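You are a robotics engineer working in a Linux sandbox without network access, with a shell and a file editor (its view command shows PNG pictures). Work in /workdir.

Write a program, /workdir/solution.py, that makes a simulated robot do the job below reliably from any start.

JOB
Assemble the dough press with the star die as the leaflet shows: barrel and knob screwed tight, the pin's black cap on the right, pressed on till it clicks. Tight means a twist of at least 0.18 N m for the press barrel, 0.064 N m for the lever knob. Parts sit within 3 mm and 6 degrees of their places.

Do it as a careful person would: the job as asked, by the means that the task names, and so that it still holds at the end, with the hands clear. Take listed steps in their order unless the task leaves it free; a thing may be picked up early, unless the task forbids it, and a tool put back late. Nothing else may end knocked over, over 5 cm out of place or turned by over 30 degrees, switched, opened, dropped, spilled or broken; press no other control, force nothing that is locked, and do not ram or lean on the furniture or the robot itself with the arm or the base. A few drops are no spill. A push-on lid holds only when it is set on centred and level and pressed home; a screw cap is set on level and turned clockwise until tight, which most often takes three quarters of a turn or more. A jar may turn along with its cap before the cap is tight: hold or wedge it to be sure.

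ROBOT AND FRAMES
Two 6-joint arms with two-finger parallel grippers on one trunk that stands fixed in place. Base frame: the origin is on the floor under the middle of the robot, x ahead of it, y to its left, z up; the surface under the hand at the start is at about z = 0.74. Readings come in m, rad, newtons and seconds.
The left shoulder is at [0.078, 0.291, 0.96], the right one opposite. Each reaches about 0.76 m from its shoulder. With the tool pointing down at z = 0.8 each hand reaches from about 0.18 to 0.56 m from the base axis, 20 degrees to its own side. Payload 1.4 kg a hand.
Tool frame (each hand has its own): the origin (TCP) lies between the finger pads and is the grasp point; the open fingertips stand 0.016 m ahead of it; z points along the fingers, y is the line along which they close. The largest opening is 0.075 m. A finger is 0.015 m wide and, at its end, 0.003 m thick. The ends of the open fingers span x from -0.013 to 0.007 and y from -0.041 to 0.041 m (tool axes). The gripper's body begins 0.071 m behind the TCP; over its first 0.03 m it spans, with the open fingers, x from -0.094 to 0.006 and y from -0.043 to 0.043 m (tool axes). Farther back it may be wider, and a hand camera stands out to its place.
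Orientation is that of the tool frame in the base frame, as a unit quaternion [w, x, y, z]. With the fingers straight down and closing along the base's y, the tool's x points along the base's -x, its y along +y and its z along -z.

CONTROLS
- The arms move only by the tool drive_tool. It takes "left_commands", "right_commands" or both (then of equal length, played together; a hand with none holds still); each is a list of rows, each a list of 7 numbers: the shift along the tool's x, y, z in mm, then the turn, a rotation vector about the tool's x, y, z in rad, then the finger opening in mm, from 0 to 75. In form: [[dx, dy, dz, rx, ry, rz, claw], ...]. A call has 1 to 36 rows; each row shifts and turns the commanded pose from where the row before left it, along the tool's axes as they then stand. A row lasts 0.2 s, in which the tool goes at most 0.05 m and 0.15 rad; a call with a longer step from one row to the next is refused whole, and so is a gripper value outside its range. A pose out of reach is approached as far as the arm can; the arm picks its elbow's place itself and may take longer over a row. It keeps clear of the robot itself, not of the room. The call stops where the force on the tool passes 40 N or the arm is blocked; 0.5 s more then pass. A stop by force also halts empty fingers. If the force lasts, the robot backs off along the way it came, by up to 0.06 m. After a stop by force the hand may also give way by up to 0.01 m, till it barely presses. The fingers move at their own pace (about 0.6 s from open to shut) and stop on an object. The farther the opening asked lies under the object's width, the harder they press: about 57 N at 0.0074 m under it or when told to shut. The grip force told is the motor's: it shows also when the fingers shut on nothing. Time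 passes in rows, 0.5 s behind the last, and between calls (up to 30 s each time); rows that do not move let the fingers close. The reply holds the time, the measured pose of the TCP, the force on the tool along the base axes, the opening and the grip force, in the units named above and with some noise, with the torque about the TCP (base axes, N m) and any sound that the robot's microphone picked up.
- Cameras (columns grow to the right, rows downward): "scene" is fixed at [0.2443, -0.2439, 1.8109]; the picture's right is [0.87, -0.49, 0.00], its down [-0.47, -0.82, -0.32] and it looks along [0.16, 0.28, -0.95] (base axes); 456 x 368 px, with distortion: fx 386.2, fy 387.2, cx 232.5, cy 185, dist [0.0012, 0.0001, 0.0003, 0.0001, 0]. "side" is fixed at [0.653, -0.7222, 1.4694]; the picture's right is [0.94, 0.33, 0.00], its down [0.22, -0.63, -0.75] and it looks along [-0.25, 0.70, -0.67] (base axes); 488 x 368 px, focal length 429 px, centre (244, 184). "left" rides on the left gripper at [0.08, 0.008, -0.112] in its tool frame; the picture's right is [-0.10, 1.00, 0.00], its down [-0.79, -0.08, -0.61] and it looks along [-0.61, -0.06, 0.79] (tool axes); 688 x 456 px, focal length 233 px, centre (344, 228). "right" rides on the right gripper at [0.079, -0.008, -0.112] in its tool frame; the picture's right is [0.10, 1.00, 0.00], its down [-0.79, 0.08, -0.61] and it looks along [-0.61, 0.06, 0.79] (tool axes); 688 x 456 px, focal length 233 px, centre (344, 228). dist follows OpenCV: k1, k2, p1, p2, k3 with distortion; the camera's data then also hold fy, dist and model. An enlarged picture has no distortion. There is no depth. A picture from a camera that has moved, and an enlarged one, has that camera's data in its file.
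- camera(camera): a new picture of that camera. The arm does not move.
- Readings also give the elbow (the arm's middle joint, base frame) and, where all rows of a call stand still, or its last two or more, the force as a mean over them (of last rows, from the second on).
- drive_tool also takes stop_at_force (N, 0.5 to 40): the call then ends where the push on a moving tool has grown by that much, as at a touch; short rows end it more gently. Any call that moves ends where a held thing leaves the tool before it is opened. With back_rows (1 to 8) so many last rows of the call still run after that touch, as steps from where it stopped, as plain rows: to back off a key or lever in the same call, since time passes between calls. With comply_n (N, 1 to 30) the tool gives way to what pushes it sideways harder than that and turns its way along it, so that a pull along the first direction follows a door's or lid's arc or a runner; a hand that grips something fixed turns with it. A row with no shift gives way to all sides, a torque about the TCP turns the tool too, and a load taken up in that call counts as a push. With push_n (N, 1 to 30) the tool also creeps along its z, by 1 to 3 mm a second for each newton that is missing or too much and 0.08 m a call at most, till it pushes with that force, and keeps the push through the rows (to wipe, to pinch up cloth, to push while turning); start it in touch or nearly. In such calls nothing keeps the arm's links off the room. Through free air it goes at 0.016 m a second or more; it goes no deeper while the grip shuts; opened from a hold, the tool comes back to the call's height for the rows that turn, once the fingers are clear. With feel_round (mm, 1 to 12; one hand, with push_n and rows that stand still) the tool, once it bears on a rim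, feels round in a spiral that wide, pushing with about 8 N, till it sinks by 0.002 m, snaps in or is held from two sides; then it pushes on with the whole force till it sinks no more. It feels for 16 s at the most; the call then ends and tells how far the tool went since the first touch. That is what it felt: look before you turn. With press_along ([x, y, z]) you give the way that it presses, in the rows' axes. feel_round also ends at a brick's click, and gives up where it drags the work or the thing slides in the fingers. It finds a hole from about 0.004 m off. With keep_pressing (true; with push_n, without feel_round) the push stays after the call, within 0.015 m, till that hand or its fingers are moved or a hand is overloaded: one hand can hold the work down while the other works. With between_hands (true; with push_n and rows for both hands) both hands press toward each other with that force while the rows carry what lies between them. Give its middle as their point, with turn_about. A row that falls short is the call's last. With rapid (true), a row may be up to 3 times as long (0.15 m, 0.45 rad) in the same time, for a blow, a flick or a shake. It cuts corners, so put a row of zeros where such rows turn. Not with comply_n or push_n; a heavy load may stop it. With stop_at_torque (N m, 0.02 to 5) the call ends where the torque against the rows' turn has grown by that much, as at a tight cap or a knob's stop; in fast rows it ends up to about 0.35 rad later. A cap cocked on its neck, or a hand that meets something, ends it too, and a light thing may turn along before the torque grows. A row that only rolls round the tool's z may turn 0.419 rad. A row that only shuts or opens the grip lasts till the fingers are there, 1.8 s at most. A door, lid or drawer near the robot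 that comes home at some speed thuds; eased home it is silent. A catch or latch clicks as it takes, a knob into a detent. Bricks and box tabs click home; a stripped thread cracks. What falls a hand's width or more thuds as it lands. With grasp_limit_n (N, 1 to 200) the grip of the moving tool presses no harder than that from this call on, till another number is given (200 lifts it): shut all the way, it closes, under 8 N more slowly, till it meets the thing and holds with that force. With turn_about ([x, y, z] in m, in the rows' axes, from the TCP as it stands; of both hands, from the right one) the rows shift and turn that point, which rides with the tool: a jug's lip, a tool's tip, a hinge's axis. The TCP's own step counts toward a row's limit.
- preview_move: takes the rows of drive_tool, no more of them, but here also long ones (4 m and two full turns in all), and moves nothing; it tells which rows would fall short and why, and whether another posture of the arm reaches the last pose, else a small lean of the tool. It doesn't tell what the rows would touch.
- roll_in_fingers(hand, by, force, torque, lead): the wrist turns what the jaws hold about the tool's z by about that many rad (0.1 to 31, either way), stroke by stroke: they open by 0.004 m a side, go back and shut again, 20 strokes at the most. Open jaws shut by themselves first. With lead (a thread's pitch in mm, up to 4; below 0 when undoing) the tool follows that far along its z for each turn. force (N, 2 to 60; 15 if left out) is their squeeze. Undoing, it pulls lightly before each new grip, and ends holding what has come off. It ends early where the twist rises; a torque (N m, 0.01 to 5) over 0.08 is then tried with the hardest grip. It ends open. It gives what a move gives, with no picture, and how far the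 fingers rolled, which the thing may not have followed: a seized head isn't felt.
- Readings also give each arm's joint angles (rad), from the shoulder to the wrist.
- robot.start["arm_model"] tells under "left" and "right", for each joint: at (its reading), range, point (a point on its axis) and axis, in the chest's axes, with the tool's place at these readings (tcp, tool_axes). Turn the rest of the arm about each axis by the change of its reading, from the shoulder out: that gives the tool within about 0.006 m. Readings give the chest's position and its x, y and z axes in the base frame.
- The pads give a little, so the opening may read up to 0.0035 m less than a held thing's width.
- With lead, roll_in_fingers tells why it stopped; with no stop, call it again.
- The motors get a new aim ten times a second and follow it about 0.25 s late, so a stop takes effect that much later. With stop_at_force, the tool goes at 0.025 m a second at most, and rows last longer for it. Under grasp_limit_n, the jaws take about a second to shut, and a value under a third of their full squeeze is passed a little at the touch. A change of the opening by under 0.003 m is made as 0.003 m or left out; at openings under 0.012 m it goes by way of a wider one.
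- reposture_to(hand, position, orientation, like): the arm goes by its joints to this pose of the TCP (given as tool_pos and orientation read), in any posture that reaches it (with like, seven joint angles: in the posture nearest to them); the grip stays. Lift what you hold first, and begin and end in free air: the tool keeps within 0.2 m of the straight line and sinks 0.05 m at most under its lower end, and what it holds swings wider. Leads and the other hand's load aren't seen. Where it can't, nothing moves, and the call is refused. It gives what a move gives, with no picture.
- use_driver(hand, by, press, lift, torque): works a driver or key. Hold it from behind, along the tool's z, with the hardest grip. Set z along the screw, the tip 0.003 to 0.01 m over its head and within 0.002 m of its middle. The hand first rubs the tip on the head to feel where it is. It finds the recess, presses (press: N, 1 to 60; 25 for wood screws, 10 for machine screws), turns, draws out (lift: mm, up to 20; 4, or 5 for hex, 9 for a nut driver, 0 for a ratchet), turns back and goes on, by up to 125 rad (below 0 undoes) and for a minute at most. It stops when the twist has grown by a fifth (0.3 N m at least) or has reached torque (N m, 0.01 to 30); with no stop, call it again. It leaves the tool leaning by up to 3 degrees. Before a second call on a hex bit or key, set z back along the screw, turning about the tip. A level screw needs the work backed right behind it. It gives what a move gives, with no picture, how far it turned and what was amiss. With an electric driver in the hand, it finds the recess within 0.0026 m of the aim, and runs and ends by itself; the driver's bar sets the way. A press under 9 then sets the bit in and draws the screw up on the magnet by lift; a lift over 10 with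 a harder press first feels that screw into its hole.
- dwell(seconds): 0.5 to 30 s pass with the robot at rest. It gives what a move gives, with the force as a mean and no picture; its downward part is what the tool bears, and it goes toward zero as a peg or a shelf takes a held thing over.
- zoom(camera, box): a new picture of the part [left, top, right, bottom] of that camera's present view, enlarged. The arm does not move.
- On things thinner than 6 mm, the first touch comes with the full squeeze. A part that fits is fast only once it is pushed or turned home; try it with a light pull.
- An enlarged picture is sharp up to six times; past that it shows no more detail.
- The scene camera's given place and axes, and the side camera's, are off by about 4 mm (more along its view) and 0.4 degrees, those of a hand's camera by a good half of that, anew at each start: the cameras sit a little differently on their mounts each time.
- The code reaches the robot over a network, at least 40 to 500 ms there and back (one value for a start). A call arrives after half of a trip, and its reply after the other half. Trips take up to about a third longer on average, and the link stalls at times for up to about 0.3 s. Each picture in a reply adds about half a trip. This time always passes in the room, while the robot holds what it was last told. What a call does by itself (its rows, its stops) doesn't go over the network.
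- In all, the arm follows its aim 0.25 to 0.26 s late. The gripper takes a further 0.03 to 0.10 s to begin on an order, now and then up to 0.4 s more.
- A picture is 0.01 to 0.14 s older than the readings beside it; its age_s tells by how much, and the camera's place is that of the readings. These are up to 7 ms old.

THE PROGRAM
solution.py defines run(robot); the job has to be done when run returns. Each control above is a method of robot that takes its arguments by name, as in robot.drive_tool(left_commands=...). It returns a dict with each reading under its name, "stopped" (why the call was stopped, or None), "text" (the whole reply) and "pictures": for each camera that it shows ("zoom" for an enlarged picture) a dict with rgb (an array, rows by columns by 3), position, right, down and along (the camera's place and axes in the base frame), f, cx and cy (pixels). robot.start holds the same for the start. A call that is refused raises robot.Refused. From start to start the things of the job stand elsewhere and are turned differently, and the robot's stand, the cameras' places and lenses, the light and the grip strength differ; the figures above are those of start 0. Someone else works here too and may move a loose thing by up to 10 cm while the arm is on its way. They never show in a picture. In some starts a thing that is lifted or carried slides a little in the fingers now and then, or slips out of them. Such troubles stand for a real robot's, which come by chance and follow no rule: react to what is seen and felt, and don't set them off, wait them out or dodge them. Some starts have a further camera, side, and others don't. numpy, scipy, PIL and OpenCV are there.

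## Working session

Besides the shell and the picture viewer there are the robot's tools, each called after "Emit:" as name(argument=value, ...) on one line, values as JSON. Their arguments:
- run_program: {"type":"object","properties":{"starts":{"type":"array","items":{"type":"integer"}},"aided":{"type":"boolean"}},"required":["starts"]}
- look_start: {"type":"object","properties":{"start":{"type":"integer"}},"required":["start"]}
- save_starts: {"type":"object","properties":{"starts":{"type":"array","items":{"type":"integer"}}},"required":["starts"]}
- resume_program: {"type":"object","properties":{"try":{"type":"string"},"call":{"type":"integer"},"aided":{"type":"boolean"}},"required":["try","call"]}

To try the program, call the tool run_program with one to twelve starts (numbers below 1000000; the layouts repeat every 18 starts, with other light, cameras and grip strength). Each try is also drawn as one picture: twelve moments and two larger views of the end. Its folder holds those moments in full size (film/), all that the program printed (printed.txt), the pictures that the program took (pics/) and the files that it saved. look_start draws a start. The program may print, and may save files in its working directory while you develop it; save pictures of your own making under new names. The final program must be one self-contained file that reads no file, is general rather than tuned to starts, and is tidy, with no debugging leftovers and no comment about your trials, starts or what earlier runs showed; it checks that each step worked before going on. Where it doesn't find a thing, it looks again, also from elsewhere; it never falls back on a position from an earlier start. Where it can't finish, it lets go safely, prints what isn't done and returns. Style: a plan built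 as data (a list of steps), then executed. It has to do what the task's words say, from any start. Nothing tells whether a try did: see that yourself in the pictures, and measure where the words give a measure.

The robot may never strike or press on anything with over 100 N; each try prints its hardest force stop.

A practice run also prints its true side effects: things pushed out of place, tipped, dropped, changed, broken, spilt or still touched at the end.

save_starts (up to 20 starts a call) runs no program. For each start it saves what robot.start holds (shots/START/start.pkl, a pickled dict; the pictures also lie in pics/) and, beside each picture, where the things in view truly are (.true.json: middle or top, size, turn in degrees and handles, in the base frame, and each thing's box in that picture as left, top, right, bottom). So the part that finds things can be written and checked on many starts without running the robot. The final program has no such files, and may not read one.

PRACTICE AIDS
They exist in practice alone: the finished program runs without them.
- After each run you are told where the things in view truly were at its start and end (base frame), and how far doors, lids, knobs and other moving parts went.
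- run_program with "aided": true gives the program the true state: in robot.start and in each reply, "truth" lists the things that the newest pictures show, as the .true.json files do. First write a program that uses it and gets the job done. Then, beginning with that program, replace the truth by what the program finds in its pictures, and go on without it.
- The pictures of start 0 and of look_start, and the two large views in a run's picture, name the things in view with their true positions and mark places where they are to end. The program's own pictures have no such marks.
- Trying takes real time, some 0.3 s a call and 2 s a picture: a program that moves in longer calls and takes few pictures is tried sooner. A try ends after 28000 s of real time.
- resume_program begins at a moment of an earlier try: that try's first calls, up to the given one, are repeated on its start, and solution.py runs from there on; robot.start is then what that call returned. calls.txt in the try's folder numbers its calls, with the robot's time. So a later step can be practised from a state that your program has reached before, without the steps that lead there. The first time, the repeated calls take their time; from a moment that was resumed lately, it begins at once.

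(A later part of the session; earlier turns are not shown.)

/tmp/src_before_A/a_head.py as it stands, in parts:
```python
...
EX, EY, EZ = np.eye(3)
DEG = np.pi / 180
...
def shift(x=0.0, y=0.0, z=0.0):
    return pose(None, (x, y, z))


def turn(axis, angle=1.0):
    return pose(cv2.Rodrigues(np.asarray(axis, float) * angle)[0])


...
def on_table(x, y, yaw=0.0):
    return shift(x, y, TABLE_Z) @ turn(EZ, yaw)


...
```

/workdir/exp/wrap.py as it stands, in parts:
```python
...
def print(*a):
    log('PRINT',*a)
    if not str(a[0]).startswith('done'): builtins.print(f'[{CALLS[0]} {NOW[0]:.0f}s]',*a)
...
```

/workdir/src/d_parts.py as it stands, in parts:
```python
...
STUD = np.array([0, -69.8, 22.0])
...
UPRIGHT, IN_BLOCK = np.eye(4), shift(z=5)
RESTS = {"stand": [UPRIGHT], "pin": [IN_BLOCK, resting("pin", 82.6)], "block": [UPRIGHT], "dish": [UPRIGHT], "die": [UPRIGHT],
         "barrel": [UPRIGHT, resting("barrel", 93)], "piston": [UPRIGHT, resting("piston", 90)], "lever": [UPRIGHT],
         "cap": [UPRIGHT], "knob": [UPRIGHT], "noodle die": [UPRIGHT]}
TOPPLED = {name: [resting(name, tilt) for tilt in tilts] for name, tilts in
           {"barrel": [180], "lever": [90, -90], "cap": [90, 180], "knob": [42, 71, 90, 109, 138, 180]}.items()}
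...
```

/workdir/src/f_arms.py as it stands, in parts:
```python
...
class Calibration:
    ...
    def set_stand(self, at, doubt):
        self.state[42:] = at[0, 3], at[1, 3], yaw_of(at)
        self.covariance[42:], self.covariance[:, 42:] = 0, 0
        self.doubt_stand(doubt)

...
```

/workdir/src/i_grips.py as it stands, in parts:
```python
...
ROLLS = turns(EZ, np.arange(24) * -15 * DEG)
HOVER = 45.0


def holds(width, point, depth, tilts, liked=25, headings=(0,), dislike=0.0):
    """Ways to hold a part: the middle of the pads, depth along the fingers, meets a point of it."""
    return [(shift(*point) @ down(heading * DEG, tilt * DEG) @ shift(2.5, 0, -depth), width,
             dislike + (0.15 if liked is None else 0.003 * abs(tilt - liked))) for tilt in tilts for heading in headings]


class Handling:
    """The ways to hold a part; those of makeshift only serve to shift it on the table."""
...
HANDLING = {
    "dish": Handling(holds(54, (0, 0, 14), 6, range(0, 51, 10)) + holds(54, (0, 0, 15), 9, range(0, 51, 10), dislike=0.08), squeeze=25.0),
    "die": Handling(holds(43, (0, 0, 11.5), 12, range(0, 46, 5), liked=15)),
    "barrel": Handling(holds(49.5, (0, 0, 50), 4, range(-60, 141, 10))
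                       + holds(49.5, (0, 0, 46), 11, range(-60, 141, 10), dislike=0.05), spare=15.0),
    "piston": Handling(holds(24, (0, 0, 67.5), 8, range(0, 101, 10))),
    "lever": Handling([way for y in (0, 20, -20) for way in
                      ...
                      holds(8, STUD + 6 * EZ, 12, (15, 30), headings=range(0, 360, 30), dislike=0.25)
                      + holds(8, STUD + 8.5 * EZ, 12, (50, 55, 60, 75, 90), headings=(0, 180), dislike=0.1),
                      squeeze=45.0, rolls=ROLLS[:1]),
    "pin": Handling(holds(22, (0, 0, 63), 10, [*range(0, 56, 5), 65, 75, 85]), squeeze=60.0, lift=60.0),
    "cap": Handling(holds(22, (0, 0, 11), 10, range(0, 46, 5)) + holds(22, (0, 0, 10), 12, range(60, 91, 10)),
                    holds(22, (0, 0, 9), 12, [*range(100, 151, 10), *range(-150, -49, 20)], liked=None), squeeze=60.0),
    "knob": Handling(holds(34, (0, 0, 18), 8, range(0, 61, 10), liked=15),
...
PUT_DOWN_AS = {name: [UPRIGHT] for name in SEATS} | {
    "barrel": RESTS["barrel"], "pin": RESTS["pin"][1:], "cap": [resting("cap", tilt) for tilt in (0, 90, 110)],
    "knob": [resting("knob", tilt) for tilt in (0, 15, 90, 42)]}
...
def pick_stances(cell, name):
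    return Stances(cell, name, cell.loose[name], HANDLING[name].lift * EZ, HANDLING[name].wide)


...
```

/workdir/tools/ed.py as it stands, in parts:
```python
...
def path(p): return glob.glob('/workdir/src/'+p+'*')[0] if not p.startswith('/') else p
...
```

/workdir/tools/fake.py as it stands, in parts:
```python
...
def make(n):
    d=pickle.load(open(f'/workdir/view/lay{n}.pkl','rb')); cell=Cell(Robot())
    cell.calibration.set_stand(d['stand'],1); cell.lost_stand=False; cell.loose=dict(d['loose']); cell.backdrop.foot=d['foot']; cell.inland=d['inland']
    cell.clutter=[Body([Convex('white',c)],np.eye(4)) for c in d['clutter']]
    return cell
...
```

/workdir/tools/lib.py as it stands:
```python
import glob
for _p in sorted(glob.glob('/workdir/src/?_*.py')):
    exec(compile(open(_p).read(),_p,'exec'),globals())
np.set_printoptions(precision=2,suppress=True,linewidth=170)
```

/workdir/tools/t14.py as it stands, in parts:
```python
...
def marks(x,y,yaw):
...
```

```bash
cd /workdir; cat tools/fake.py; echo ------; cat tools/t22.py; echo -----; cat exp/wrap.py; echo ----; cat exp/drop.py; cat tools/dev.sh tools/py tools/cp.py tools/dr.py
```

```text
# offline dry run of the plan with a perfect robot
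from bp import *
import sys,time,traceback
import lib
G=vars(lib)
START=pickle.load(open('/workdir/shots/0/start.pkl','rb'))
class Robot:
    start=START
    class Refused(Exception): pass
ROWS=[0]; LOG=[]
def note(*a): LOG.append(' '.join(map(str,a)))
def drive(self,aims,**o):
    if not all(np.isfinite(p).all() and joint_room(p).min()>-0.15 for p in aims.values()): raise Trouble("a move leads out of reach")
    n=0
    for arm,p in aims.items():
        p=arm.paced(p); n=max(n,len(p)); arm.aim=p[-1]
        if 'stop_at_torque' in o:
            self.strokes+=1
            if self.strokes>9: arm.aim=arm.joints; return 'torque'
        arm.joints=p[-1]; arm.gap=arm.claw if arm.claw>0 else (self.width if self.width else 0)
    ROWS[0]+=n+3
    if len(aims)==2: self.heard+='heard: snap'
def set_claw(self,arm,claw,**o):
    arm.claw=claw; arm.gap=claw if claw>0 else self.width; ROWS[0]+=6
Cell.drive=drive; Cell.set_claw=set_claw; Cell.width=0; Cell.strokes=0
Lag.at=lambda s,signs: np.zeros(6)*signs
Arm.strain=lambda s,*a,**k: np.zeros(6)
Cell.look=lambda s,*a,**k: None
Cell.see_stand=lambda s,arm,view=None: s.stand
Cell.see_loose=lambda s,arm,name,doubt=5: s.loose[name]
def see_mounted(s,arm,name,stand,view=None,looser=0):
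    if name in('barrel','knob') and s.strokes>6: s.mounted[name]=seat_of(s,name)
    return True
Cell.see_mounted=see_mounted
Cell.see_load=lambda s,arm: True
G['holds_width']=lambda arm,w: np.array([True])
class FScan:
    def __init__(s,cell,arm=None): pass
    def update(s,wary=False): pass
    def map_backdrop(s): pass
    def map_clutter(s): pass
G['Scan']=FScan
def wrap_fn(name,fmt):
    f=G[name]
    def g(*a,**k):
        t=time.time(); r=f(*a,**k); note('  ',name,fmt(r,*a,**k),f'{time.time()-t:.1f}s'); return r
    G[name]=g
wrap_fn('plan_haul',lambda r,cell,name,seat=None,rests=None: r and f'{name} {r.arm.hand} hold {r.hold} mark {r.mark:.2f} rest {None if r.rest is None else (r.rest.at[:3,3].round(),round(np.degrees(np.arccos(r.rest.at[2,2]))))}')
wrap_fn('carry_stand',lambda r,cell,arm,hold,path: f'{arm.hand} hold {hold} {path[0]*[1,1,1/DEG]} -> {path[-1]*[1,1,1/DEG]}')
wrap_fn('stand_routes',lambda r,cell,plan: r and f'{r[0][0]:.1f} {r[0][2]}')
wrap_fn('stroke_plan',lambda r,cell,name: r and f'{name} {r[0].hand} {r[2]/DEG:.0f}')
_st=G['screw_tight']
_route=Cell.route
def route(s,arm,start,goal):
    t=time.time(); r=_route(s,arm,start,goal)
    if time.time()-t>1.5: note('   route',arm.hand,r is not None and len(r),f'{time.time()-t:.1f}s')
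    return r
Cell.route=route
def make(n):
    d=pickle.load(open(f'/workdir/view/lay{n}.pkl','rb')); cell=Cell(Robot())
    cell.calibration.set_stand(d['stand'],1); cell.lost_stand=False; cell.loose=dict(d['loose']); cell.backdrop.foot=d['foot']; cell.inland=d['inland']
    cell.clutter=[Body([Convex('white',c)],np.eye(4)) for c in d['clutter']]
    return cell
def dry(n,verbose=True):
    cell=make(n); LOG.clear(); ROWS[0]=0; t0=time.time(); bad=[]
    for words,part,action,options in PLAN:
        for tr in range(4):
            cell.troubles=tr; t=time.time(); r0=ROWS[0]
            if action is _st: cell.strokes=0
            try:
                if tr: recover(cell,last)
                action(cell,**options); note('done',words[:30],f'{time.time()-t:.1f}s cpu {0.2*(ROWS[0]-r0):.0f}s'); break
            except Trouble as e:
                last=e; tb=traceback.extract_tb(e.__traceback__); note('TROUBLE',words[:30],e,'<'.join(f.name for f in tb[::-1])); bad.append(LOG[-1])
        else:
            bad.append('GAVE UP'); break
    print('LAYOUT',n,f'cpu {time.time()-t0:.0f}s move {0.2*ROWS[0]:.0f}s stand',placing(cell.stand)*[1,1,1/DEG], 'carries',sum('carry_stand' in l for l in LOG),'rests',sum('plan_haul' in l and 'None' not in l for l in LOG),flush=True)
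    print('\n'.join(LOG if verbose else bad),flush=True)
    return cell
if __name__=='__main__':
    for a in sys.argv[1:]:
        if a!='-q': dry(int(a),'-q' not in sys.argv)
------
from fake import *
G['examine']=lambda cell,name: None
import collections
rng=np.random.default_rng(int(sys.argv[2])); name=sys.argv[1]
order=['dish','die','barrel','piston','lever','pin','cap','knob']
FETCH={'dish':lambda c:fetch(c,'dish',shift(0,-68,BASE_TOP),35*EZ),'die':lambda c:fetch(c,'die',SEATS['die'],31*EZ),'barrel':lambda c:fetch(c,'barrel',SEATS['barrel']@shift(z=6.8),32*EZ),
 'piston':lambda c:fetch(c,'piston',SEATS['piston'],69*EZ),'lever':lambda c:fetch(c,'lever',SEATS['lever']@shift(y=-4),45*EZ),'pin':lambda c:fetch(c,'pin',shift(-3)@SEATS['pin'],-66*EX,hand='left'),
 'cap':lambda c:fetch(c,'cap',shift(3)@SEATS['cap'],28*EX,hand='right'),'knob':lambda c:fetch(c,'knob',SEATS['knob']@shift(z=4),30*EZ,sweep=8)}
rests=(RESTS[name]+TOPPLED.get(name,[]))[1:]
for k in range(int(sys.argv[3])):
    cell=make(int(rng.integers(18))); cell.calibration.set_stand(on_table(470,45,-105*DEG),1)
    for n in order[:order.index(name)]: del cell.loose[n]; cell.mounted[n]=SEATS[n]
    for n in list(cell.loose):
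        if footprint_gaps(placing(cell.stand),ground_plan(Body(SHAPES[n],cell.loose[n])))<10: del cell.loose[n]
    cell.loose.pop(name,None); rest=rests[k%len(rests)]
    while True:
        at=on_table(rng.uniform(280,600),rng.uniform(-300,300),rng.uniform(0,7))@rest
        if min(t.gaps(Body(SHAPES[name],at).balls()).min() for t in cell.bodies()+cell.clutter+[cell.backdrop])>8: break
    cell.loose[name]=at; LOG.clear(); t0=time.time()
    try: FETCH[name](cell); r='ok'
    except Trouble as e: r=str(e)
    print(round(np.degrees(np.arccos(rest[2,2]))),at[:2,3].round(),at[:2,2].round(1),r,f'{time.time()-t0:.0f}s',' | '.join(' '.join(l.split()[2:-1]).replace('array','').replace('rest','') for l in LOG if 'plan_haul' in l),flush=True)
-----
import pickle, time, os, sys, traceback, builtins
from PIL import Image
np.set_printoptions(precision=2,suppress=True,linewidth=200)
LOG=open('log.txt','w')
NOW=[0.0]; CALLS=[0]; TRUTH={}; NPIC=[0]; CPU0=time.process_time()
def log(*a): builtins.print(f'[{CALLS[0]} {NOW[0]:.0f}s]',*a,file=LOG,flush=True)
def print(*a):
    log('PRINT',*a)
    if not str(a[0]).startswith('done'): builtins.print(f'[{CALLS[0]} {NOW[0]:.0f}s]',*a)
def v6(v): return (np.array(v)*[1,1,1,1/DEG,1/DEG,1/DEG]).round(1)
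NAMES={'stand':'press stand','dish':'catch dish','die':'star die','barrel':'press barrel','piston':'press piston','lever':'press lever','block':'pin block','cap':'pin cap','knob':'lever knob','pin':'pivot pin','noodle die':'noodle die'}
class Spy:
    def __init__(s,r):
        s.r=r; s.start=r.start; s.Refused=r.Refused; s.take(r.start)
    def take(s,rep):
        if 'time_s' in rep: NOW[0]=rep['time_s']
        for t in rep.get('truth') or []:
            old=TRUTH.get(t['name']); TRUTH[t['name']]=t
            if old and 'centre' in t:
                d=1000*np.linalg.norm(np.subtract(t['centre'],old['centre'])); held=[NAMES.get(a.part) for a in CELL[0].arms.values()] if CELL else []
                if d>4 and t['name'] not in held: log('  TRUE-MOVE',t['name'],f'{d:.0f} mm to',(1000*np.array(t['centre'])).round(),'tilt',t.get('tilt'))
    def __getattr__(s,n):
        f=getattr(s.r,n)
        def call(**k):
            CALLS[0]+=1; rep=f(**k); s.take(rep)
            if rep.get('stopped'): log('STOP',n,rep['stopped'][:140])
            for line in rep.get('text','').split('\n'):
                if n not in('camera','zoom') and not line.startswith(('left','right','time','chest','truth','stopped in','stops so far')) and line.strip(): log('  text:',line[:200])
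            if n=='drive_tool':
                builtins.print(CALLS[0],{x:y for x,y in k.items() if 'commands' not in x},*[f"{h} n{len(k[h+'_commands'])} claw {k[h+'_commands'][-1][6]:.0f} pos {1000*np.array(rep[h+'_tool_pos'])} F {np.array(rep[h+'_force'])} T {np.array(rep[h+'_torque'])} gap {1000*rep[h+'_finger_gap']:.1f} grip {rep[h+'_grasp_force']}" for h in SIDES if h+'_commands' in k],file=MOVES,flush=True)
            return rep
        return call
MOVES=open('moves.txt','w'); CELL=[]
def draw(view,body,others):
    im=view.rgb.clip(0,255).astype(np.uint8)
    o=Outline(view,body,list(others),4,4.0)
    if len(o.points):
        g,m=o.nearest(np.zeros(len(o.points)),1.5)
        for p,mm,w in zip(o.pixels,m,o.worth):
            cv2.circle(im,tuple(np.rint(p*16).astype(int)),14,((0,255,0) if w==1 else (0,255,255)) if mm>0.25 else (255,0,255),-1,cv2.LINE_AA,4)
    return im
os.makedirs('fits',exist_ok=True); NFIT=[0]
def shape_name(shapes):
    for n,sh in SHAPES.items():
        if sh is shapes: return n
        if len(shapes)==1 and shapes[0] is sh[-1]: return n+'-'
    return ('hand',float(shapes[-2].corners[:,1].min()*2))
_fit=Fit.__init__
def fit_init(s,views,body,modes,others=(),*a,**k):
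    _fit(s,views,body,modes,others,*a,**k)
    name=shape_name(body.shapes); NFIT[0]+=1; tag=f'{NFIT[0]:04d}_{name}'.replace(' ','_')
    log('     fit',tag,'ok ' if s.good else 'BAD',f'sup {s.support:.2f} cov {s.cover:.2f} n {s.count} f {views[0].f[0]:.0f}','moved',v6(step_between(body.at,s.at)),'sd',v6(np.sqrt(np.diag(s.remaining))),sys._getframe(1).f_code.co_name)
    v=views[0]
    pickle.dump(dict(call=getattr(v,'call',None),at=v.at,f=v.f,centre=v.centre,table=v.table,name=name,guess=body.at,modes=modes,result=s.at,others=[(shape_name(o.shapes),o.at) for o in others]),open(f'fits/{tag}.pkl','wb'))
Fit.__init__=fit_init
_picture=Cell.picture
def picture(s,*a,**k):
    v=_picture(s,*a,**k); v.call=CALLS[0]; return v
Cell.picture=picture; BASE=[0]
def brief(x):
    if isinstance(x,Arm): return x.hand
    if isinstance(x,(str,int,bool)) or x is None: return str(x)
    if isinstance(x,(float,np.floating)): return f'{x:.2f}'
    if isinstance(x,np.ndarray): return str(v6(np.r_[x[:3,3],rotvec(x)])) if x.shape==(4,4) else str(x.round(1)) if x.size<7 else '..'
    if isinstance(x,tuple): return '('+', '.join(map(brief,x))+')'
    if isinstance(x,Haul): return f'<{x.name} {x.arm.hand} hold {x.hold} mark {x.mark:.2f} rest {None if x.rest is None else (x.rest.at[:3,3].round(),round(np.degrees(np.arccos(x.rest.at[2,2]))))}>'
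    return '' if isinstance(x,Cell) else '..'
DEPTH=[0]
def trace(name,args=True):
    f=globals()[name]
    def g(*a,**k):
        DEPTH[0]+=1
        try: r=f(*a,**k)
        finally: DEPTH[0]-=1
        extra=''
        if name in('slide','wiggle'): extra='off '+str(carry(invert(a[2])@a[1].tool,a[1].tip).round(1))
        if name=='stroke': extra=f'T {a[1].torque} angle {r[0]/DEG:.0f}'
        log(' '*DEPTH[0],name,*[brief(x) for x in a if not(isinstance(x,np.ndarray) and x.shape==(4,4))],'->',brief(r),extra); return r
    globals()[name]=g
for _n in TRACED if 'TRACED' in globals() else 'plan_haul pick put_down carry_stand start_cap squeeze survey enter bottom slide wiggle inspect nudge hold_post advance_pin touch_pin stroke_plan stroke see_threaded look_from make_room'.split():
    if _n in globals(): trace(_n)
_tr=Trouble.__init__
def tr_init(s,*a):
    _tr(s,*a); log('TROUBLE',a[0],'<'.join(f.name for f in traceback.extract_stack()[-2::-1] if f.name not in('g','step','run','planned') and f.name[0] not in '_<'))
    if CELL: save(CELL[0],-1,'tp')
Trouble.__init__=tr_init
def enc(x):
    if isinstance(x,Spy): return ('spy',)
    if isinstance(x,Calibration) and enc.cal: return ('cal',)
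    if isinstance(x,list) and x and any(x is s for s in SHAPES.values()): return ('shapes',shape_name(x))
    if type(x).__name__ in globals() and type(x).__module__==Cell.__module__:
        if isinstance(x,Calibration): enc.cal=True
        return ('obj',type(x).__name__,{k:enc(v) for k,v in vars(x).items()})
    if isinstance(x,dict): return ('dict',{k:enc(v) for k,v in x.items()})
    if isinstance(x,list): return ('list',[enc(v) for v in x])
    return ('raw',x)
def dec(t,spy):
    if t[0]=='spy': return spy
    if t[0]=='cal': return dec.cal
    if t[0]=='shapes': return SHAPES[t[1]]
    if t[0]=='dict': return {k:dec(v,spy) for k,v in t[1].items()}
    if t[0]=='list': return [dec(v,spy) for v in t[1]]
    if t[0]=='raw': return t[1]
    c=globals()[t[1]]; o=c.__new__(c)
    if t[1]=='Calibration': dec.cal=o
    o.__dict__.update({k:dec(v,spy) for k,v in t[2].items()}); return o
def save(cell,i,tag='cp'):
    enc.cal=False
    pickle.dump(dict(cell=enc(cell),calls=CALLS[0],step=i,truth=TRUTH),open(f'{tag}_{CALLS[0]}.pkl','wb'))
def true_report(cell):
    s=TRUTH.get('press stand')
    if not s: return
    S=on_table(*1000*np.array(s['centre'][:2]),s['yaw']*DEG)
    log('  true stand',placing(S)*[1,1,1/DEG],'believed',placing(cell.stand)*[1,1,1/DEG],*[f"{n} {carry(invert(S),1000*np.array(TRUTH[NAMES[n]]['centre'])).round(1)}" for n in list(cell.mounted)[-2:] if NAMES[n] in TRUTH])
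_run=run
def run(robot):
    spy=Spy(robot); skip=set(); _Cell=Cell.__init__
    if RESUME:
        d=pickle.load(open(RESUME,'rb')); spy.start=pickle.load(open(os.path.dirname(RESUME)+'/start.pkl','rb')); CALLS[0]=d['calls']; TRUTH.update(d['truth']); skip=set(range(d['step']))
    pickle.dump(spy.start,open('start.pkl','wb'))
    def init(s,r):
        _Cell(s,r); CELL.append(s)
        if RESUME: s.__dict__.update(dec(d['cell'],spy).__dict__)
    Cell.__init__=init
    for i,entry in enumerate(PLAN):
        def step(cell,i=i,action=entry[2],**o):
            if i in skip or i>LAST and i<len(PLAN)-1: return skip.discard(i)
            log('STEP',i,PLAN[i][0],f'cpu {time.process_time()-CPU0:.0f}'); save(cell,i)
            action(cell,**o); true_report(cell)
        PLAN[i]=(*entry[:2],step,*entry[3:])
    try: _run(spy)
    except Exception:
        log(traceback.format_exc()); builtins.print(traceback.format_exc()[-900:])
    builtins.print('end',CALLS[0],f'{NOW[0]:.0f}s cpu {time.process_time()-CPU0:.0f}')
----
# dev only: drop each part once in mid travel, then take pictures of it
DROP=[None]; RNG=np.random.default_rng(int(os.getcwd().split('start')[-1]) if 'start' in os.getcwd() else 0)
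_go=Cell.go
def go(s,arm,goal):
    if not (DROP[0] and arm.part==DROP[0]): return _go(s,arm,goal)
    DROP[0]=None; arm.exit=None
    path=eased(arm.hand,s.route(arm,arm.joints,goal),38.0); aims=arm.paced(arm.lead(path)[0])
    k=int(RNG.integers(2,max(min(len(aims)-2,11),3))); aims=aims[:k+2]; rows=arm.rows(aims)
    for r in rows[k:]: r[6]=min(arm.gap+14,75.0)
    arm.claw=rows[-1][6]; s.take_in(s.robot.drive_tool(**{arm.hand+'_commands':rows})); arm.aim=aims[-1]
    log('INJECTED DROP',arm.part,'at',arm.tool[:3,3].round()); arm.part,arm.load=None,None
    raise Trouble('dropped')
Cell.go=go
FETCH={'dish':lambda c:fetch(c,'dish',shift(0,-68,BASE_TOP),35*EZ),'die':lambda c:fetch(c,'die',SEATS['die'],31*EZ),'barrel':lambda c:fetch(c,'barrel',SEATS['barrel']@shift(z=6.8),32*EZ),
 'piston':lambda c:fetch(c,'piston',SEATS['piston'],69*EZ),'lever':lambda c:fetch(c,'lever',SEATS['lever']@shift(y=-4),45*EZ),'pin':lambda c:fetch(c,'pin',shift(-3)@SEATS['pin'],-66*EX,hand='left'),
 'cap':lambda c:fetch(c,'cap',shift(3)@SEATS['cap'],28*EX,hand='right'),'knob':lambda c:fetch(c,'knob',SEATS['knob']@shift(z=4),30*EZ,sweep=8)}
NDROP=[0]
def dumpview(v): return dict(rgb=v.rgb.astype(np.uint8),at=v.at,f=v.f,centre=v.centre,table=v.table)
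def drop_test(cell,name):
  for rep in range(3 if name in('knob','cap') else 1):
    DROP[0]=name
    try: FETCH[name](cell)
    except Trouble: pass
    get_free(cell)
    if DROP[0]:
        DROP[0]=None; empty_hands(cell); return
    cell.robot.dwell(seconds=1.5)
    TRUTH.pop(NAMES[name],None); survey(cell,['stand']); t=TRUTH.get(NAMES[name])
    print('DROPPED',name,t and (t['centre'],t['yaw'],t['tilt']),'found' if name in cell.loose else 'not found')
    if not t: return
    off=cell.stand[:3,3]-np.r_[1000*np.array(TRUTH['press stand']['centre'][:2]),740]; c=1000*np.array(t['centre'])+off
    ball=[Body([Block('white',*[(-r,r) for r in [500*max(t['size'])]*3])],shift(*c))]
    whole=cell.picture('scene'); views=[whole,cell.picture('scene',whole,around(ball,30),5.0)]
    for arm in cell.arms.values():
        tools,joints=viewpoints(cell,arm,c,(70,110))
        if not len(tools): continue
        eyes=(tools@arm.mount)[:,:3,3]; taken=[np.median(eyes,0)]
        for choose in (np.argmin,np.argmax):
            i=choose(cdist(eyes,taken).min(1)); taken.append(eyes[i])
            with suppress(Trouble):
                approach(cell,arm,tools[i]); arm.exit=None; v=cell.look(arm,ball,15); v.hand=(arm.hand,arm.tool,arm.gap); views.append(v)
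        cell.rest(arm,PARKED)
    NDROP[0]+=1; enc.cal=False
    pickle.dump(dict(name=name,truth=t,centre=c,cell=enc(cell),views=[dumpview(v)|{'hand':getattr(v,'hand',None)} for v in views]),open(f'drop_{NDROP[0]}_{name}.pkl','wb'))
    if t['tilt']>5:
        cell.loose.pop(name,None) if name in('cap','knob','dish','die','lever') else None
        return
PLAN[4:-1]=[('drop '+n,None,drop_test,dict(name=n)) for n in ('knob','cap','lever','piston','die','dish','pin','barrel')]
TRIES=2
#!/bin/bash
# dev.sh LAST [checkpoint]
cd /workdir; r=None; [ -n "$2" ] && r="'/workdir/runs/$2'"
echo "LAST=$1; RESUME=$r" > /tmp/opts.py
python3 tools/build.py /tmp/opts.py exp/wrap.py && cd /tmp && python3 -c "import sys; sys.path.insert(0,'/workdir'); sys.dont_write_bytecode=True; import solution"
#!/bin/bash
cd /workdir/tools; OMP_NUM_THREADS=1 PYTHONPATH=$PYTHONPATH:/workdir/tools exec python3 "$@"
# load a checkpoint into the offline harness
from fake import *
import re
src=open('/workdir/exp/wrap.py').read()
exec(src[src.index('def dec('):src.index('def save(')],G)
def loadcp(path):
    d=pickle.load(open('/workdir/runs/'+path,'rb')); cell=Cell(Robot()); cell.__dict__.update(G['dec'](d['cell'],Robot()).__dict__); return cell,d
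from cp import *
def loaddrop(p):
    d=pickle.load(open(p,'rb')); cell=Cell(Robot()); cell.__dict__.update(G['dec'](d['cell'],Robot()).__dict__)
    for a in cell.arms.values(): a.adrift=False
    vs=[]
    for x in d['views']:
        v=View.__new__(View); v.rgb=x['rgb'].astype(np.float32); v.at,v.f,v.centre,v.table,v.hand=x['at'],x['f'],x['centre'],x['table'],x['hand']; v.size=np.array(v.rgb.shape[1::-1]); vs.append(v)
    d['cell'],d['views']=cell,vs; return d
def crop(v,c,r,size=220):
    p=v.pixels(c); k=r*v.f[0]/np.linalg.norm(c-v.eye)
    M=np.array([[size/2/k,0,size/2-p[0]*size/2/k],[0,size/2/k,size/2-p[1]*size/2/k]])
    return cv2.warpAffine(v.rgb,M,(size,size),flags=cv2.INTER_CUBIC).clip(0,255).astype(np.uint8)
if __name__=='__main__':
    ims=[]
    for name in sys.argv[1:]:
      for p in sorted(glob.glob(f'/workdir/runs/033_*/drop_*_{name}.pkl')):
        d=loaddrop(p); 
        if len(d['views'])<3: continue
        row=[crop(v,d['centre'],30) for v in d['views'][1:]]
        cv2.putText(row[0],f"{p.split('/')[-2][4:]} {d['truth']['tilt']}",(3,14),0,0.5,(255,255,0),1)
        ims+=(row+[np.zeros((220,220,3),np.uint8)]*5)[:5]
    sheet(ims,10)
```

```bash
cd /workdir; sed -i 's/^Cell.look=lambda s,\*a,\*\*k: None/Cell.look=lambda s,*a,**k: None\nCell.realign=lambda s,arm: None/' tools/fake.py; (timeout 280 tools/py t22.py cap 1 12 > /tmp/cap.txt 2>&1 &  timeout 280 tools/py t22.py knob 1 18 > /tmp/knob.txt 2>&1; wait); cut -c1-260 /tmp/cap.txt; cut -c1-260 /tmp/knob.txt
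```

```text
90 [ 576. -217.] [0.9 0.3] ok 3s right hold 17 mark 0.32  (([ 390., -187., 751.]), 90) | right hold 10 mark 0.54  None
180 [380. -46.] [ 0. -0.] ok 10s left hold 19 mark 0.19  (([401., 300., 756.]), 110) | left hold 13 mark 0.32  (([297., -25., 751.]), 90) | right hold 10 mark 0.54  None
90 [446. -96.] [ 0.7 -0.7] ok 0s right hold 10 mark 0.41  None
180 [ 409. -178.] [-0.  0.] ok 7s right hold 19 mark 0.19  (([ 386., -195., 756.]), 110) | right hold 11 mark 0.32  (([ 395., -204., 751.]), 90) | right hold 10 mark 0.54  None
90 [362. -14.] [0.8 0.5] no way to take the cap 0s 
180 [588. 135.] [-0. -0.] ok 5s left hold 19 mark 0.32  (([346., -53., 756.]), 110) | right hold 10 mark 0.54  None
90 [339. 286.] [-0.9 -0.5] no way to take the cap 2s 
180 [317.  74.] [ 0. -0.] ok 11s right hold 19 mark 0.19  (([391., 188., 756.]), 110) | left hold 24 mark 0.32  (([358., -35., 751.]), 90) | right hold 10 mark 0.54  None
90 [ 581. -271.] [-0.8 -0.5] ok 5s right hold 24 mark 0.19  (([ 410., -309., 751.]), 90) | right hold 11 mark 0.32  (([360., -52., 751.]), 90) | right hold 10 mark 0.54  None
180 [ 427. -263.] [-0. -0.] ok 5s right hold 19 mark 0.32  (([369., -97., 756.]), 110) | right hold 10 mark 0.54  None
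90 [327. 201.] [ 0.1 -1. ] ok 4s left hold 14 mark 0.32  (([345., -52., 751.]), 90) | right hold 10 mark 0.54  None
180 [ 532. -185.] [ 0. -0.] ok 5s right hold 19 mark 0.19  (([ 401., -300., 756.]), 110) | right hold 11 mark 0.32  (([ 410., -309., 751.]), 90) | right hold 10 mark 0.54  None
42 [ 574. -217.] [0.6 0.2] ok 0s right hold 6 mark 0.59  None
71 [366. -39.] [ 0.8 -0.4] ok 0s right hold 6 mark 0.61  None
90 [440. -91.] [ 0.7 -0.7] ok 9s right hold 8 mark 0.41  (([385., 189., 746.]), 42) | left hold 4 mark 0.69  None
109 [368. -41.] [0.6 0.8] ok 13s right hold 14 mark 0.28  (([290., -17., 757.]), 90) | left hold 32 mark 0.47  (([410., 300., 740.]), 0) | left hold 4 mark 0.69  None
138 [ 339. -133.] [ 0.3 -0.6] ok 5s right hold 27 mark 0.39  (([379., -52., 757.]), 90) | left hold 5 mark 0.63  None
180 [588. 135.] [-0. -0.] ok 11s left hold 23 mark 0.25  (([402., 286., 757.]), 90) | left hold 7 mark 0.41  (([399., 300., 746.]), 42) | left hold 4 mark 0.69  None
42 [341. 287.] [-0.6 -0.3] ok 5s left hold 0 mark 0.51  (([410., 300., 740.]), 0) | left hold 4 mark 0.69  None
71 [307.  86.] [ 0.6 -0.7] ok 2s left hold 6 mark 0.57  None
90 [ 588. -267.] [-0.8 -0.5] ok 6s right hold 32 mark 0.47  (([365., -60., 740.]), 0) | left hold 4 mark 0.69  None
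109 [ 430. -247.] [-0.2 -0.9] ok 6s right hold 7 mark 0.41  (([355., -96., 746.]), 42) | left hold 4 mark 0.69  None
138 [ 459. -140.] [ 0.6 -0.3] ok 6s right hold 13 mark 0.36  (([358., -74., 757.]), 90) | right hold 6 mark 0.61  None
180 [327. 192.] [ 0. -0.] ok 8s left hold 14 mark 0.37  (([297., -16., 757.]), 90) | right hold 6 mark 0.61  None
42 [339. 171.] [0.2 0.7] ok 0s left hold 4 mark 0.69  None
71 [291. 217.] [ 0.9 -0.2] ok 1s left hold 5 mark 0.64  None
90 [ 414. -136.] [1. 0.] ok 6s right hold 8 mark 0.41  (([295., -36., 746.]), 42) | left hold 4 mark 0.69  None
109 [472. 139.] [ 0.9 -0.4] ok 7s left hold 11 mark 0.37  (([297., -16., 757.]), 90) | right hold 6 mark 0.61  None
138 [ 599. -207.] [-0.7 -0.2] ok 5s right hold 25 mark 0.37  (([ 395., -212., 757.]), 90) | right hold 6 mark 0.61  None
180 [288. 104.] [0. 0.] ok 5s left hold 14 mark 0.35  (([297., -16., 757.]), 90) | right hold 6 mark 0.58  None
```

```bash
cd /workdir; (timeout 400 bash -c 'tools/py t22.py lever 1 8; tools/py t22.py piston 1 8' > /tmp/a.txt 2>&1 &  timeout 400 bash -c 'tools/py t22.py pin 1 10;  tools/py t22.py barrel 1 8' > /tmp/b.txt 2>&1; wait); cut -c1-260 /tmp/a.txt; cut -c1-260 /tmp/b.txt
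```

```text
90 [368. 140.] [-0.4  0.9] no way to take the lever 0s 
90 [445. 293.] [-0.9 -0.4] no way to take the lever 0s 
90 [ 429. -252.] [-0.2 -1. ] no way to take the lever 0s 
90 [ 530. -217.] [-0.9  0.5] no way to take the lever 0s 
90 [ 370. -285.] [-0.2 -1. ] no way to take the lever 0s 
90 [506. 211.] [ 0.4 -0.9] no way to take the lever 0s 
90 [475. 178.] [0.9 0.4] no way to take the lever 0s 
90 [339. -11.] [-1.  0.] no way to take the lever 0s 
90 [347. -28.] [ 0.9 -0.5] ok 1s right hold 6 mark 0.64  None
90 [317. -95.] [0.1 1. ] ok 0s right hold 9 mark 0.50  None
90 [ 556. -122.] [-1.  -0.3] no way to take the piston 0s 
90 [ 437. -168.] [0.4 0.9] ok 1s left hold 9 mark 0.38  None
90 [ 458. -195.] [-0.3 -0.9] ok 1s right hold 6 mark 0.58  None
90 [330.  20.] [-1.  -0.1] ok 1s left hold 8 mark 0.31  None
90 [397. 219.] [-0.9 -0.4] ok 1s left hold 5 mark 0.38  None
90 [333. 145.] [0.2 1. ] ok 1s left hold 5 mark 0.65  None
83 [ 526. -235.] [0.9 0.3] no way to take the pin 0s 
83 [325. -17.] [ 0.9 -0.5] ok 1s left hold 14 mark 0.50  None
83 [408. -60.] [ 0.7 -0.7] no way to take the pin 1s 
83 [ 425. -237.] [-0.3  1. ] ok 3s right hold 13 mark 0.42  (([243., 40., 744.]), 83) | left hold 13 mark 0.57  None
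83 [318. -43.] [0.8 0.5] no way to take the pin 0s 
83 [637. 172.] [-0.8 -0.6] no way to take the pin 0s 
83 [386. 310.] [-0.9 -0.4] no way to take the pin 0s 
83 [276. 120.] [ 0.7 -0.7] no way to take the pin 0s 
83 [ 626. -244.] [-0.8 -0.5] no way to take the pin 0s 
83 [ 441. -203.] [-0.2 -1. ] ok 2s right hold 12 mark 0.38  (([318., -20., 744.]), 83) | left hold 14 mark 0.49  None
93 [349. -30.] [ 0.9 -0.5] ok 1s right hold 12 mark 0.60  None
180 [ 532. -118.] [-0. -0.] ok 5s right hold 41 mark 0.23  (([315., -60., 768.]), 93) | right hold 14 mark 0.57  None
93 [ 418. -212.] [-0.3  1. ] ok 1s right hold 13 mark 0.57  None
180 [594. 277.] [ 0. -0.] no way to take the barrel 0s 
93 [ 457. -198.] [-0.3 -0.9] ok 1s right hold 12 mark 0.48  None
180 [327. 192.] [ 0. -0.] ok 4s left hold 41 mark 0.26  (([375., 300., 768.]), 93) | left hold 14 mark 0.59  None
93 [333. 148.] [0.2 1. ] ok 1s left hold 11 mark 0.61  None
180 [306. 213.] [ 0. -0.] ok 8s left hold 41 mark 0.28  (([ 389., -161., 768.]), 93) | right hold 16 mark 0.47  (([ 362., -207., 768.]), 93) | right hold 14 mark 0.59  None
```

```bash
cd /workdir; cat > tools/t23.py <<'E'
from fake import *
cell=make(7); cell.calibration.set_stand(on_table(470,45,-105*DEG),1); cell.loose={}; cell.clutter=[]
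name=sys.argv[1]
for rest in (RESTS[name]+TOPPLED.get(name,[]))[1:]:
  for xy in ((380,220),(600,250),(330,-20)):
    print(name,round(np.degrees(np.arccos(rest[2,2]))),xy)
    out=[]
    for yaw in range(0,360,30):
        cell.loose[name]=on_table(*xy,yaw*DEG)@rest
        s=pick_stances(cell,name); p=s.marks*HANDLING[name].proper
        out.append(f'{yaw}:{s.marks.max():.2f}/{p.max():.2f}')
    print('  ',' '.join(out))
E
tools/py t23.py lever; tools/py t23.py pin; tools/py t23.py cap; tools/py t23.py piston
```

```text
lever 90 (380, 220)
   0:0.00/0.00 30:0.00/0.00 60:0.00/0.00 90:0.00/0.00 120:0.00/0.00 150:0.00/0.00 180:0.00/0.00 210:0.00/0.00 240:0.00/0.00 270:0.00/0.00 300:0.00/0.00 330:0.00/0.00
lever 90 (600, 250)
   0:0.00/0.00 30:0.00/0.00 60:0.00/0.00 90:0.00/0.00 120:0.00/0.00 150:0.00/0.00 180:0.00/0.00 210:0.00/0.00 240:0.00/0.00 270:0.00/0.00 300:0.00/0.00 330:0.00/0.00
lever 90 (330, -20)
   0:0.00/0.00 30:0.00/0.00 60:0.00/0.00 90:0.00/0.00 120:0.00/0.00 150:0.00/0.00 180:0.00/0.00 210:0.00/0.00 240:0.00/0.00 270:0.00/0.00 300:0.00/0.00 330:0.00/0.00
lever 90 (380, 220)
   0:0.00/0.00 30:0.00/0.00 60:0.00/0.00 90:0.00/0.00 120:0.00/0.00 150:0.00/0.00 180:0.00/0.00 210:0.00/0.00 240:0.00/0.00 270:0.00/0.00 300:0.00/0.00 330:0.00/0.00
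lever 90 (600, 250)
   0:0.00/0.00 30:0.00/0.00 60:0.00/0.00 90:0.00/0.00 120:0.00/0.00 150:0.00/0.00 180:0.00/0.00 210:0.00/0.00 240:0.00/0.00 270:0.00/0.00 300:0.00/0.00 330:0.00/0.00
lever 90 (330, -20)
   0:0.00/0.00 30:0.00/0.00 60:0.00/0.00 90:0.00/0.00 120:0.00/0.00 150:0.00/0.00 180:0.00/0.00 210:0.00/0.00 240:0.00/0.00 270:0.00/0.00 300:0.00/0.00 330:0.00/0.00
pin 83 (380, 220)
   0:0.69/0.69 30:0.70/0.70 60:0.73/0.73 90:0.70/0.70 120:0.00/0.00 150:0.00/0.00 180:0.00/0.00 210:0.00/0.00 240:0.67/0.67 270:0.67/0.67 300:0.69/0.69 330:0.69/0.69
pin 83 (600, 250)
   0:0.00/0.00 30:0.00/0.00 60:0.00/0.00 90:0.00/0.00 120:0.00/0.00 150:0.00/0.00 180:0.00/0.00 210:0.00/0.00 240:0.59/0.59 270:0.00/0.00 300:0.00/0.00 330:0.00/0.00
pin 83 (330, -20)
   0:0.64/0.64 30:0.66/0.66 60:0.69/0.69 90:0.65/0.65 120:0.68/0.68 150:0.69/0.69 180:0.00/0.00 210:0.70/0.70 240:0.67/0.67 270:0.64/0.64 300:0.69/0.69 330:0.69/0.69
cap 90 (380, 220)
   0:0.69/0.68 30:0.68/0.68 60:0.70/0.68 90:0.66/0.66 120:0.67/0.00 150:0.69/0.00 180:0.69/0.00 210:0.67/0.00 240:0.69/0.65 270:0.66/0.66 300:0.68/0.68 330:0.69/0.67
cap 90 (600, 250)
   0:0.69/0.00 30:0.66/0.00 60:0.50/0.00 90:0.00/0.00 120:0.61/0.00 150:0.66/0.00 180:0.69/0.00 210:0.65/0.00 240:0.54/0.54 270:0.00/0.00 300:0.61/0.00 330:0.67/0.00
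cap 90 (330, -20)
   0:0.66/0.62 30:0.69/0.64 60:0.69/0.66 90:0.67/0.63 120:0.69/0.66 150:0.69/0.65 180:0.66/0.00 210:0.69/0.66 240:0.69/0.66 270:0.67/0.63 300:0.69/0.65 330:0.68/0.68
cap 180 (380, 220)
   0:0.70/0.00 30:0.70/0.00 60:0.70/0.00 90:0.70/0.00 120:0.70/0.00 150:0.70/0.00 180:0.70/0.00 210:0.70/0.00 240:0.70/0.00 270:0.70/0.00 300:0.70/0.00 330:0.70/0.00
cap 180 (600, 250)
   0:0.69/0.00 30:0.69/0.00 60:0.69/0.00 90:0.69/0.00 120:0.69/0.00 150:0.69/0.00 180:0.69/0.00 210:0.69/0.00 240:0.69/0.00 270:0.69/0.00 300:0.69/0.00 330:0.69/0.00
cap 180 (330, -20)
   0:0.70/0.00 30:0.70/0.00 60:0.70/0.00 90:0.70/0.00 120:0.70/0.00 150:0.70/0.00 180:0.70/0.00 210:0.70/0.00 240:0.70/0.00 270:0.70/0.00 300:0.70/0.00 330:0.70/0.00
piston 90 (380, 220)
   0:0.63/0.63 30:0.63/0.63 60:0.64/0.64 90:0.62/0.62 120:0.46/0.46 150:0.00/0.00 180:0.38/0.38 210:0.41/0.41 240:0.64/0.64 270:0.63/0.63 300:0.61/0.61 330:0.63/0.63
piston 90 (600, 250)
   0:0.00/0.00 30:0.00/0.00 60:0.00/0.00 90:0.56/0.56 120:0.34/0.34 150:0.00/0.00 180:0.00/0.00 210:0.00/0.00 240:0.56/0.56 270:0.51/0.51 300:0.00/0.00 330:0.00/0.00
piston 90 (330, -20)
   0:0.58/0.58 30:0.56/0.56 60:0.60/0.60 90:0.54/0.54 120:0.64/0.64 150:0.62/0.62 180:0.31/0.31 210:0.61/0.61 240:0.64/0.64 270:0.60/0.60 300:0.64/0.64 330:0.63/0.63
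```

```bash
cd /workdir; cat > /tmp/e1.py <<'E'
import sys; sys.path.insert(0,'/workdir/tools'); from ed import *
sub('i_grips','''holds(8, STUD + 8.5 * EZ, 12, (50, 55, 60, 75, 90), headings=(0, 180), dislike=0.1)''','''holds(8, STUD + 11.5 * EZ, 12, (45, 50, 55, 60, 75, 90, 105), headings=(0, 180), dislike=0.1)''')
sub('i_grips','''    "piston": Handling(holds(24, (0, 0, 67.5), 8, range(0, 101, 10))),''','''    "piston": Handling(holds(24, (0, 0, 67.5), 8, range(0, 101, 10)), holds(35, (0, 0, 25), 9, ACROSS, liked=None), spare=30.0),''')
sub('i_grips','''[*range(0, 56, 5), 65, 75, 85]), squeeze=60.0, lift=60.0),''','''[*range(0, 56, 5), 65, 75, 85]),
                    holds(22, (0, 0, 62), 11, ACROSS, liked=None), squeeze=60.0, lift=60.0),''')
sub('i_grips','''[*range(100, 151, 10), *range(-150, -49, 20)], liked=None)''','''[*ACROSS, 150, -150], liked=None)''')
sub('i_grips','''HOVER = 45.0
''','''HOVER = 45.0
ACROSS = [sign * tilt for tilt in range(45, 136, 15) for sign in (1, -1)]
''')
E
python3 /tmp/e1.py; cat tools/lib.py | head -20; tools/py t23.py lever; tools/py t23.py pin; tools/py t23.py piston
```

```text
import glob
for _p in sorted(glob.glob('/workdir/src/?_*.py')):
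    exec(compile(open(_p).read(),_p,'exec'),globals())
np.set_printoptions(precision=2,suppress=True,linewidth=170)
lever 90 (380, 220)
   0:0.00/0.00 30:0.49/0.00 60:0.49/0.00 90:0.51/0.00 120:0.32/0.00 150:0.00/0.00 180:0.00/0.00 210:0.00/0.00 240:0.51/0.00 270:0.54/0.00 300:0.50/0.00 330:0.47/0.00
lever 90 (600, 250)
   0:0.00/0.00 30:0.00/0.00 60:0.00/0.00 90:0.00/0.00 120:0.00/0.00 150:0.00/0.00 180:0.00/0.00 210:0.00/0.00 240:0.44/0.00 270:0.37/0.00 300:0.00/0.00 330:0.00/0.00
lever 90 (330, -20)
   0:0.50/0.00 30:0.47/0.00 60:0.00/0.00 90:0.00/0.00 120:0.00/0.00 150:0.00/0.00 180:0.00/0.00 210:0.43/0.00 240:0.48/0.00 270:0.45/0.00 300:0.51/0.00 330:0.54/0.00
lever 90 (380, 220)
   0:0.21/0.00 30:0.00/0.00 60:0.45/0.00 90:0.42/0.00 120:0.49/0.00 150:0.46/0.00 180:0.52/0.00 210:0.50/0.00 240:0.55/0.00 270:0.51/0.00 300:0.00/0.00 330:0.00/0.00
lever 90 (600, 250)
   0:0.00/0.00 30:0.00/0.00 60:0.00/0.00 90:0.00/0.00 120:0.00/0.00 150:0.00/0.00 180:0.00/0.00 210:0.00/0.00 240:0.22/0.00 270:0.45/0.00 300:0.00/0.00 330:0.00/0.00
lever 90 (330, -20)
   0:0.16/0.00 30:0.43/0.00 60:0.25/0.00 90:0.23/0.00 120:0.00/0.00 150:0.00/0.00 180:0.00/0.00 210:0.46/0.00 240:0.50/0.00 270:0.50/0.00 300:0.48/0.00 330:0.43/0.00
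pin 83 (380, 220)
   0:0.69/0.69 30:0.70/0.70 60:0.73/0.73 90:0.70/0.70 120:0.67/0.00 150:0.69/0.00 180:0.69/0.00 210:0.67/0.00 240:0.67/0.67 270:0.67/0.67 300:0.69/0.69 330:0.69/0.69
pin 83 (600, 250)
   0:0.69/0.00 30:0.65/0.00 60:0.50/0.00 90:0.00/0.00 120:0.60/0.00 150:0.67/0.00 180:0.69/0.00 210:0.65/0.00 240:0.59/0.59 270:0.00/0.00 300:0.60/0.00 330:0.67/0.00
pin 83 (330, -20)
   0:0.66/0.64 30:0.69/0.66 60:0.69/0.69 90:0.67/0.65 120:0.69/0.68 150:0.69/0.69 180:0.66/0.00 210:0.70/0.70 240:0.69/0.67 270:0.67/0.64 300:0.69/0.69 330:0.69/0.69
piston 90 (380, 220)
   0:0.68/0.66 30:0.66/0.66 60:0.67/0.67 90:0.64/0.64 120:0.66/0.48 150:0.67/0.00 180:0.68/0.40 210:0.66/0.43 240:0.67/0.66 270:0.64/0.64 300:0.65/0.64 330:0.67/0.66
piston 90 (600, 250)
   0:0.67/0.00 30:0.65/0.00 60:0.63/0.00 90:0.62/0.59 120:0.62/0.36 150:0.64/0.00 180:0.67/0.00 210:0.62/0.00 240:0.62/0.59 270:0.62/0.53 300:0.64/0.00 330:0.65/0.00
piston 90 (330, -20)
   0:0.65/0.58 30:0.67/0.56 60:0.68/0.62 90:0.66/0.56 120:0.68/0.65 150:0.67/0.64 180:0.65/0.33 210:0.67/0.62 240:0.68/0.66 270:0.66/0.62 300:0.66/0.66 330:0.67/0.66
```

```bash
cd /workdir; cat > /tmp/e1.py <<'E'
import sys; sys.path.insert(0,'/workdir/tools'); from ed import *
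sub('i_grips','''headings=(0, 180), dislike=0.1),
                      squeeze=45.0''','''headings=(0, 180), dislike=0.1)
                      + [(shift(z=11) @ turn(EY, side * DEG) @ hold, width, dislike) for side in (90, -90) for hold, width, dislike in
                         holds(22, (0, 0, 1), 10, range(-15, 46, 15), headings=(90, -90))],
                      squeeze=45.0''')
sub('i_grips','''    "barrel": RESTS["barrel"], "pin"''','''    "barrel": RESTS["barrel"], "lever": [UPRIGHT, *TOPPLED["lever"]], "pin"''')
E
python3 /tmp/e1.py; (timeout 400 bash -c 'tools/py t22.py lever 1 8; tools/py t22.py piston 1 8' > /tmp/a.txt 2>&1 &  timeout 400 bash -c 'tools/py t22.py pin 1 10;  tools/py t22.py cap 1 8' > /tmp/b.txt 2>&1; wait); cut -c1-260 /tmp/a.txt; cut -c1-260 /tmp/b.txt
```

```text
90 [368. 140.] [-0.4  0.9] ok 9s left hold 93 mark 0.27  (([408., 244., 748.]), 90) | left hold 70 mark 0.46  (([410., 255., 740.]), 0) | left hold 8 mark 0.61  None
90 [445. 293.] [-0.9 -0.4] ok 12s left hold 81 mark 0.29  (([356., -70., 748.]), 90) | right hold 71 mark 0.48  (([350., -60., 740.]), 0) | left hold 24 mark 0.77  None
90 [ 429. -252.] [-0.2 -1. ] ok 11s right hold 70 mark 0.43  (([ 440., -270., 740.]), 0) | right hold 9 mark 0.58  (([335., -75., 740.]), 0) | left hold 24 mark 0.77  None
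90 [ 530. -217.] [-0.9  0.5] ok 10s right hold 82 mark 0.29  (([ 382., -101., 748.]), 90) | right hold 71 mark 0.47  (([410., 270., 740.]), 0) | left hold 24 mark 0.77  None
90 [ 370. -285.] [-0.2 -1. ] ok 11s right hold 90 mark 0.22  (([ 446., -260., 748.]), 90) | right hold 70 mark 0.35  (([410., 255., 740.]), 0) | left hold 8 mark 0.61  None
90 [506. 211.] [ 0.4 -0.9] no way to take the lever 4s 
90 [475. 178.] [0.9 0.4] ok 10s left hold 93 mark 0.27  (([408., 244., 748.]), 90) | left hold 70 mark 0.46  (([410., 255., 740.]), 0) | left hold 8 mark 0.61  None
90 [339. -11.] [-1.  0.] ok 11s left hold 83 mark 0.25  (([408., 311., 748.]), 90) | left hold 71 mark 0.42  (([410., 300., 740.]), 0) | left hold 24 mark 0.77  None
90 [347. -28.] [ 0.9 -0.5] ok 1s right hold 6 mark 0.66  None
90 [317. -95.] [0.1 1. ] ok 2s right hold 9 mark 0.50  None
90 [ 556. -122.] [-1.  -0.3] ok 2s right hold 12 mark 0.46  (([320., -60., 740.]), 0) | left hold 3 mark 0.79  None
90 [ 437. -168.] [0.4 0.9] ok 1s left hold 9 mark 0.39  None
90 [ 458. -195.] [-0.3 -0.9] ok 1s right hold 6 mark 0.60  None
90 [330.  20.] [-1.  -0.1] ok 1s left hold 9 mark 0.32  None
90 [397. 219.] [-0.9 -0.4] ok 0s left hold 5 mark 0.41  None
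90 [333. 145.] [0.2 1. ] ok 1s left hold 5 mark 0.67  None
83 [ 526. -235.] [0.9 0.3] ok 6s right hold 23 mark 0.42  (([243., -55., 744.]), 83) | left hold 13 mark 0.57  None
83 [325. -17.] [ 0.9 -0.5] ok 2s left hold 14 mark 0.50  None
83 [408. -60.] [ 0.7 -0.7] ok 4s left hold 23 mark 0.44  (([333., 330., 744.]), 83) | left hold 12 mark 0.58  None
83 [ 425. -237.] [-0.3  1. ] ok 5s left hold 16 mark 0.46  (([441., 353., 744.]), 83) | left hold 9 mark 0.62  None
83 [318. -43.] [0.8 0.5] no way to take the pin 0s 
83 [637. 172.] [-0.8 -0.6] no way to take the pin 0s 
83 [386. 310.] [-0.9 -0.4] ok 2s left hold 20 mark 0.46  (([441., 338., 744.]), 83) | left hold 9 mark 0.62  None
83 [276. 120.] [ 0.7 -0.7] ok 2s left hold 23 mark 0.44  (([333., 330., 744.]), 83) | left hold 12 mark 0.58  None
83 [ 626. -244.] [-0.8 -0.5] ok 5s right hold 16 mark 0.46  (([438., -54., 744.]), 83) | left hold 9 mark 0.62  None
83 [ 441. -203.] [-0.2 -1. ] ok 5s right hold 16 mark 0.46  (([423., -39., 744.]), 83) | left hold 9 mark 0.62  None
90 [ 576. -217.] [0.9 0.3] ok 3s right hold 22 mark 0.32  (([ 395., -186., 756.]), 110) | right hold 10 mark 0.54  None
180 [380. -46.] [ 0. -0.] ok 10s left hold 28 mark 0.19  (([401., 300., 756.]), 110) | left hold 13 mark 0.32  (([297., -25., 751.]), 90) | right hold 10 mark 0.54  None
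90 [446. -96.] [ 0.7 -0.7] ok 0s right hold 10 mark 0.41  None
180 [ 409. -178.] [-0.  0.] ok 8s right hold 28 mark 0.19  (([ 386., -195., 756.]), 110) | right hold 11 mark 0.32  (([ 395., -204., 751.]), 90) | right hold 10 mark 0.54  None
90 [362. -14.] [0.8 0.5] no way to take the cap 0s 
180 [588. 135.] [-0. -0.] ok 6s left hold 28 mark 0.32  (([346., -53., 756.]), 110) | right hold 10 mark 0.54  None
90 [339. 286.] [-0.9 -0.5] no way to take the cap 3s 
180 [317.  74.] [ 0. -0.] ok 14s right hold 28 mark 0.19  (([391., 188., 756.]), 110) | left hold 19 mark 0.32  (([358., -35., 751.]), 90) | right hold 10 mark 0.54  None
```

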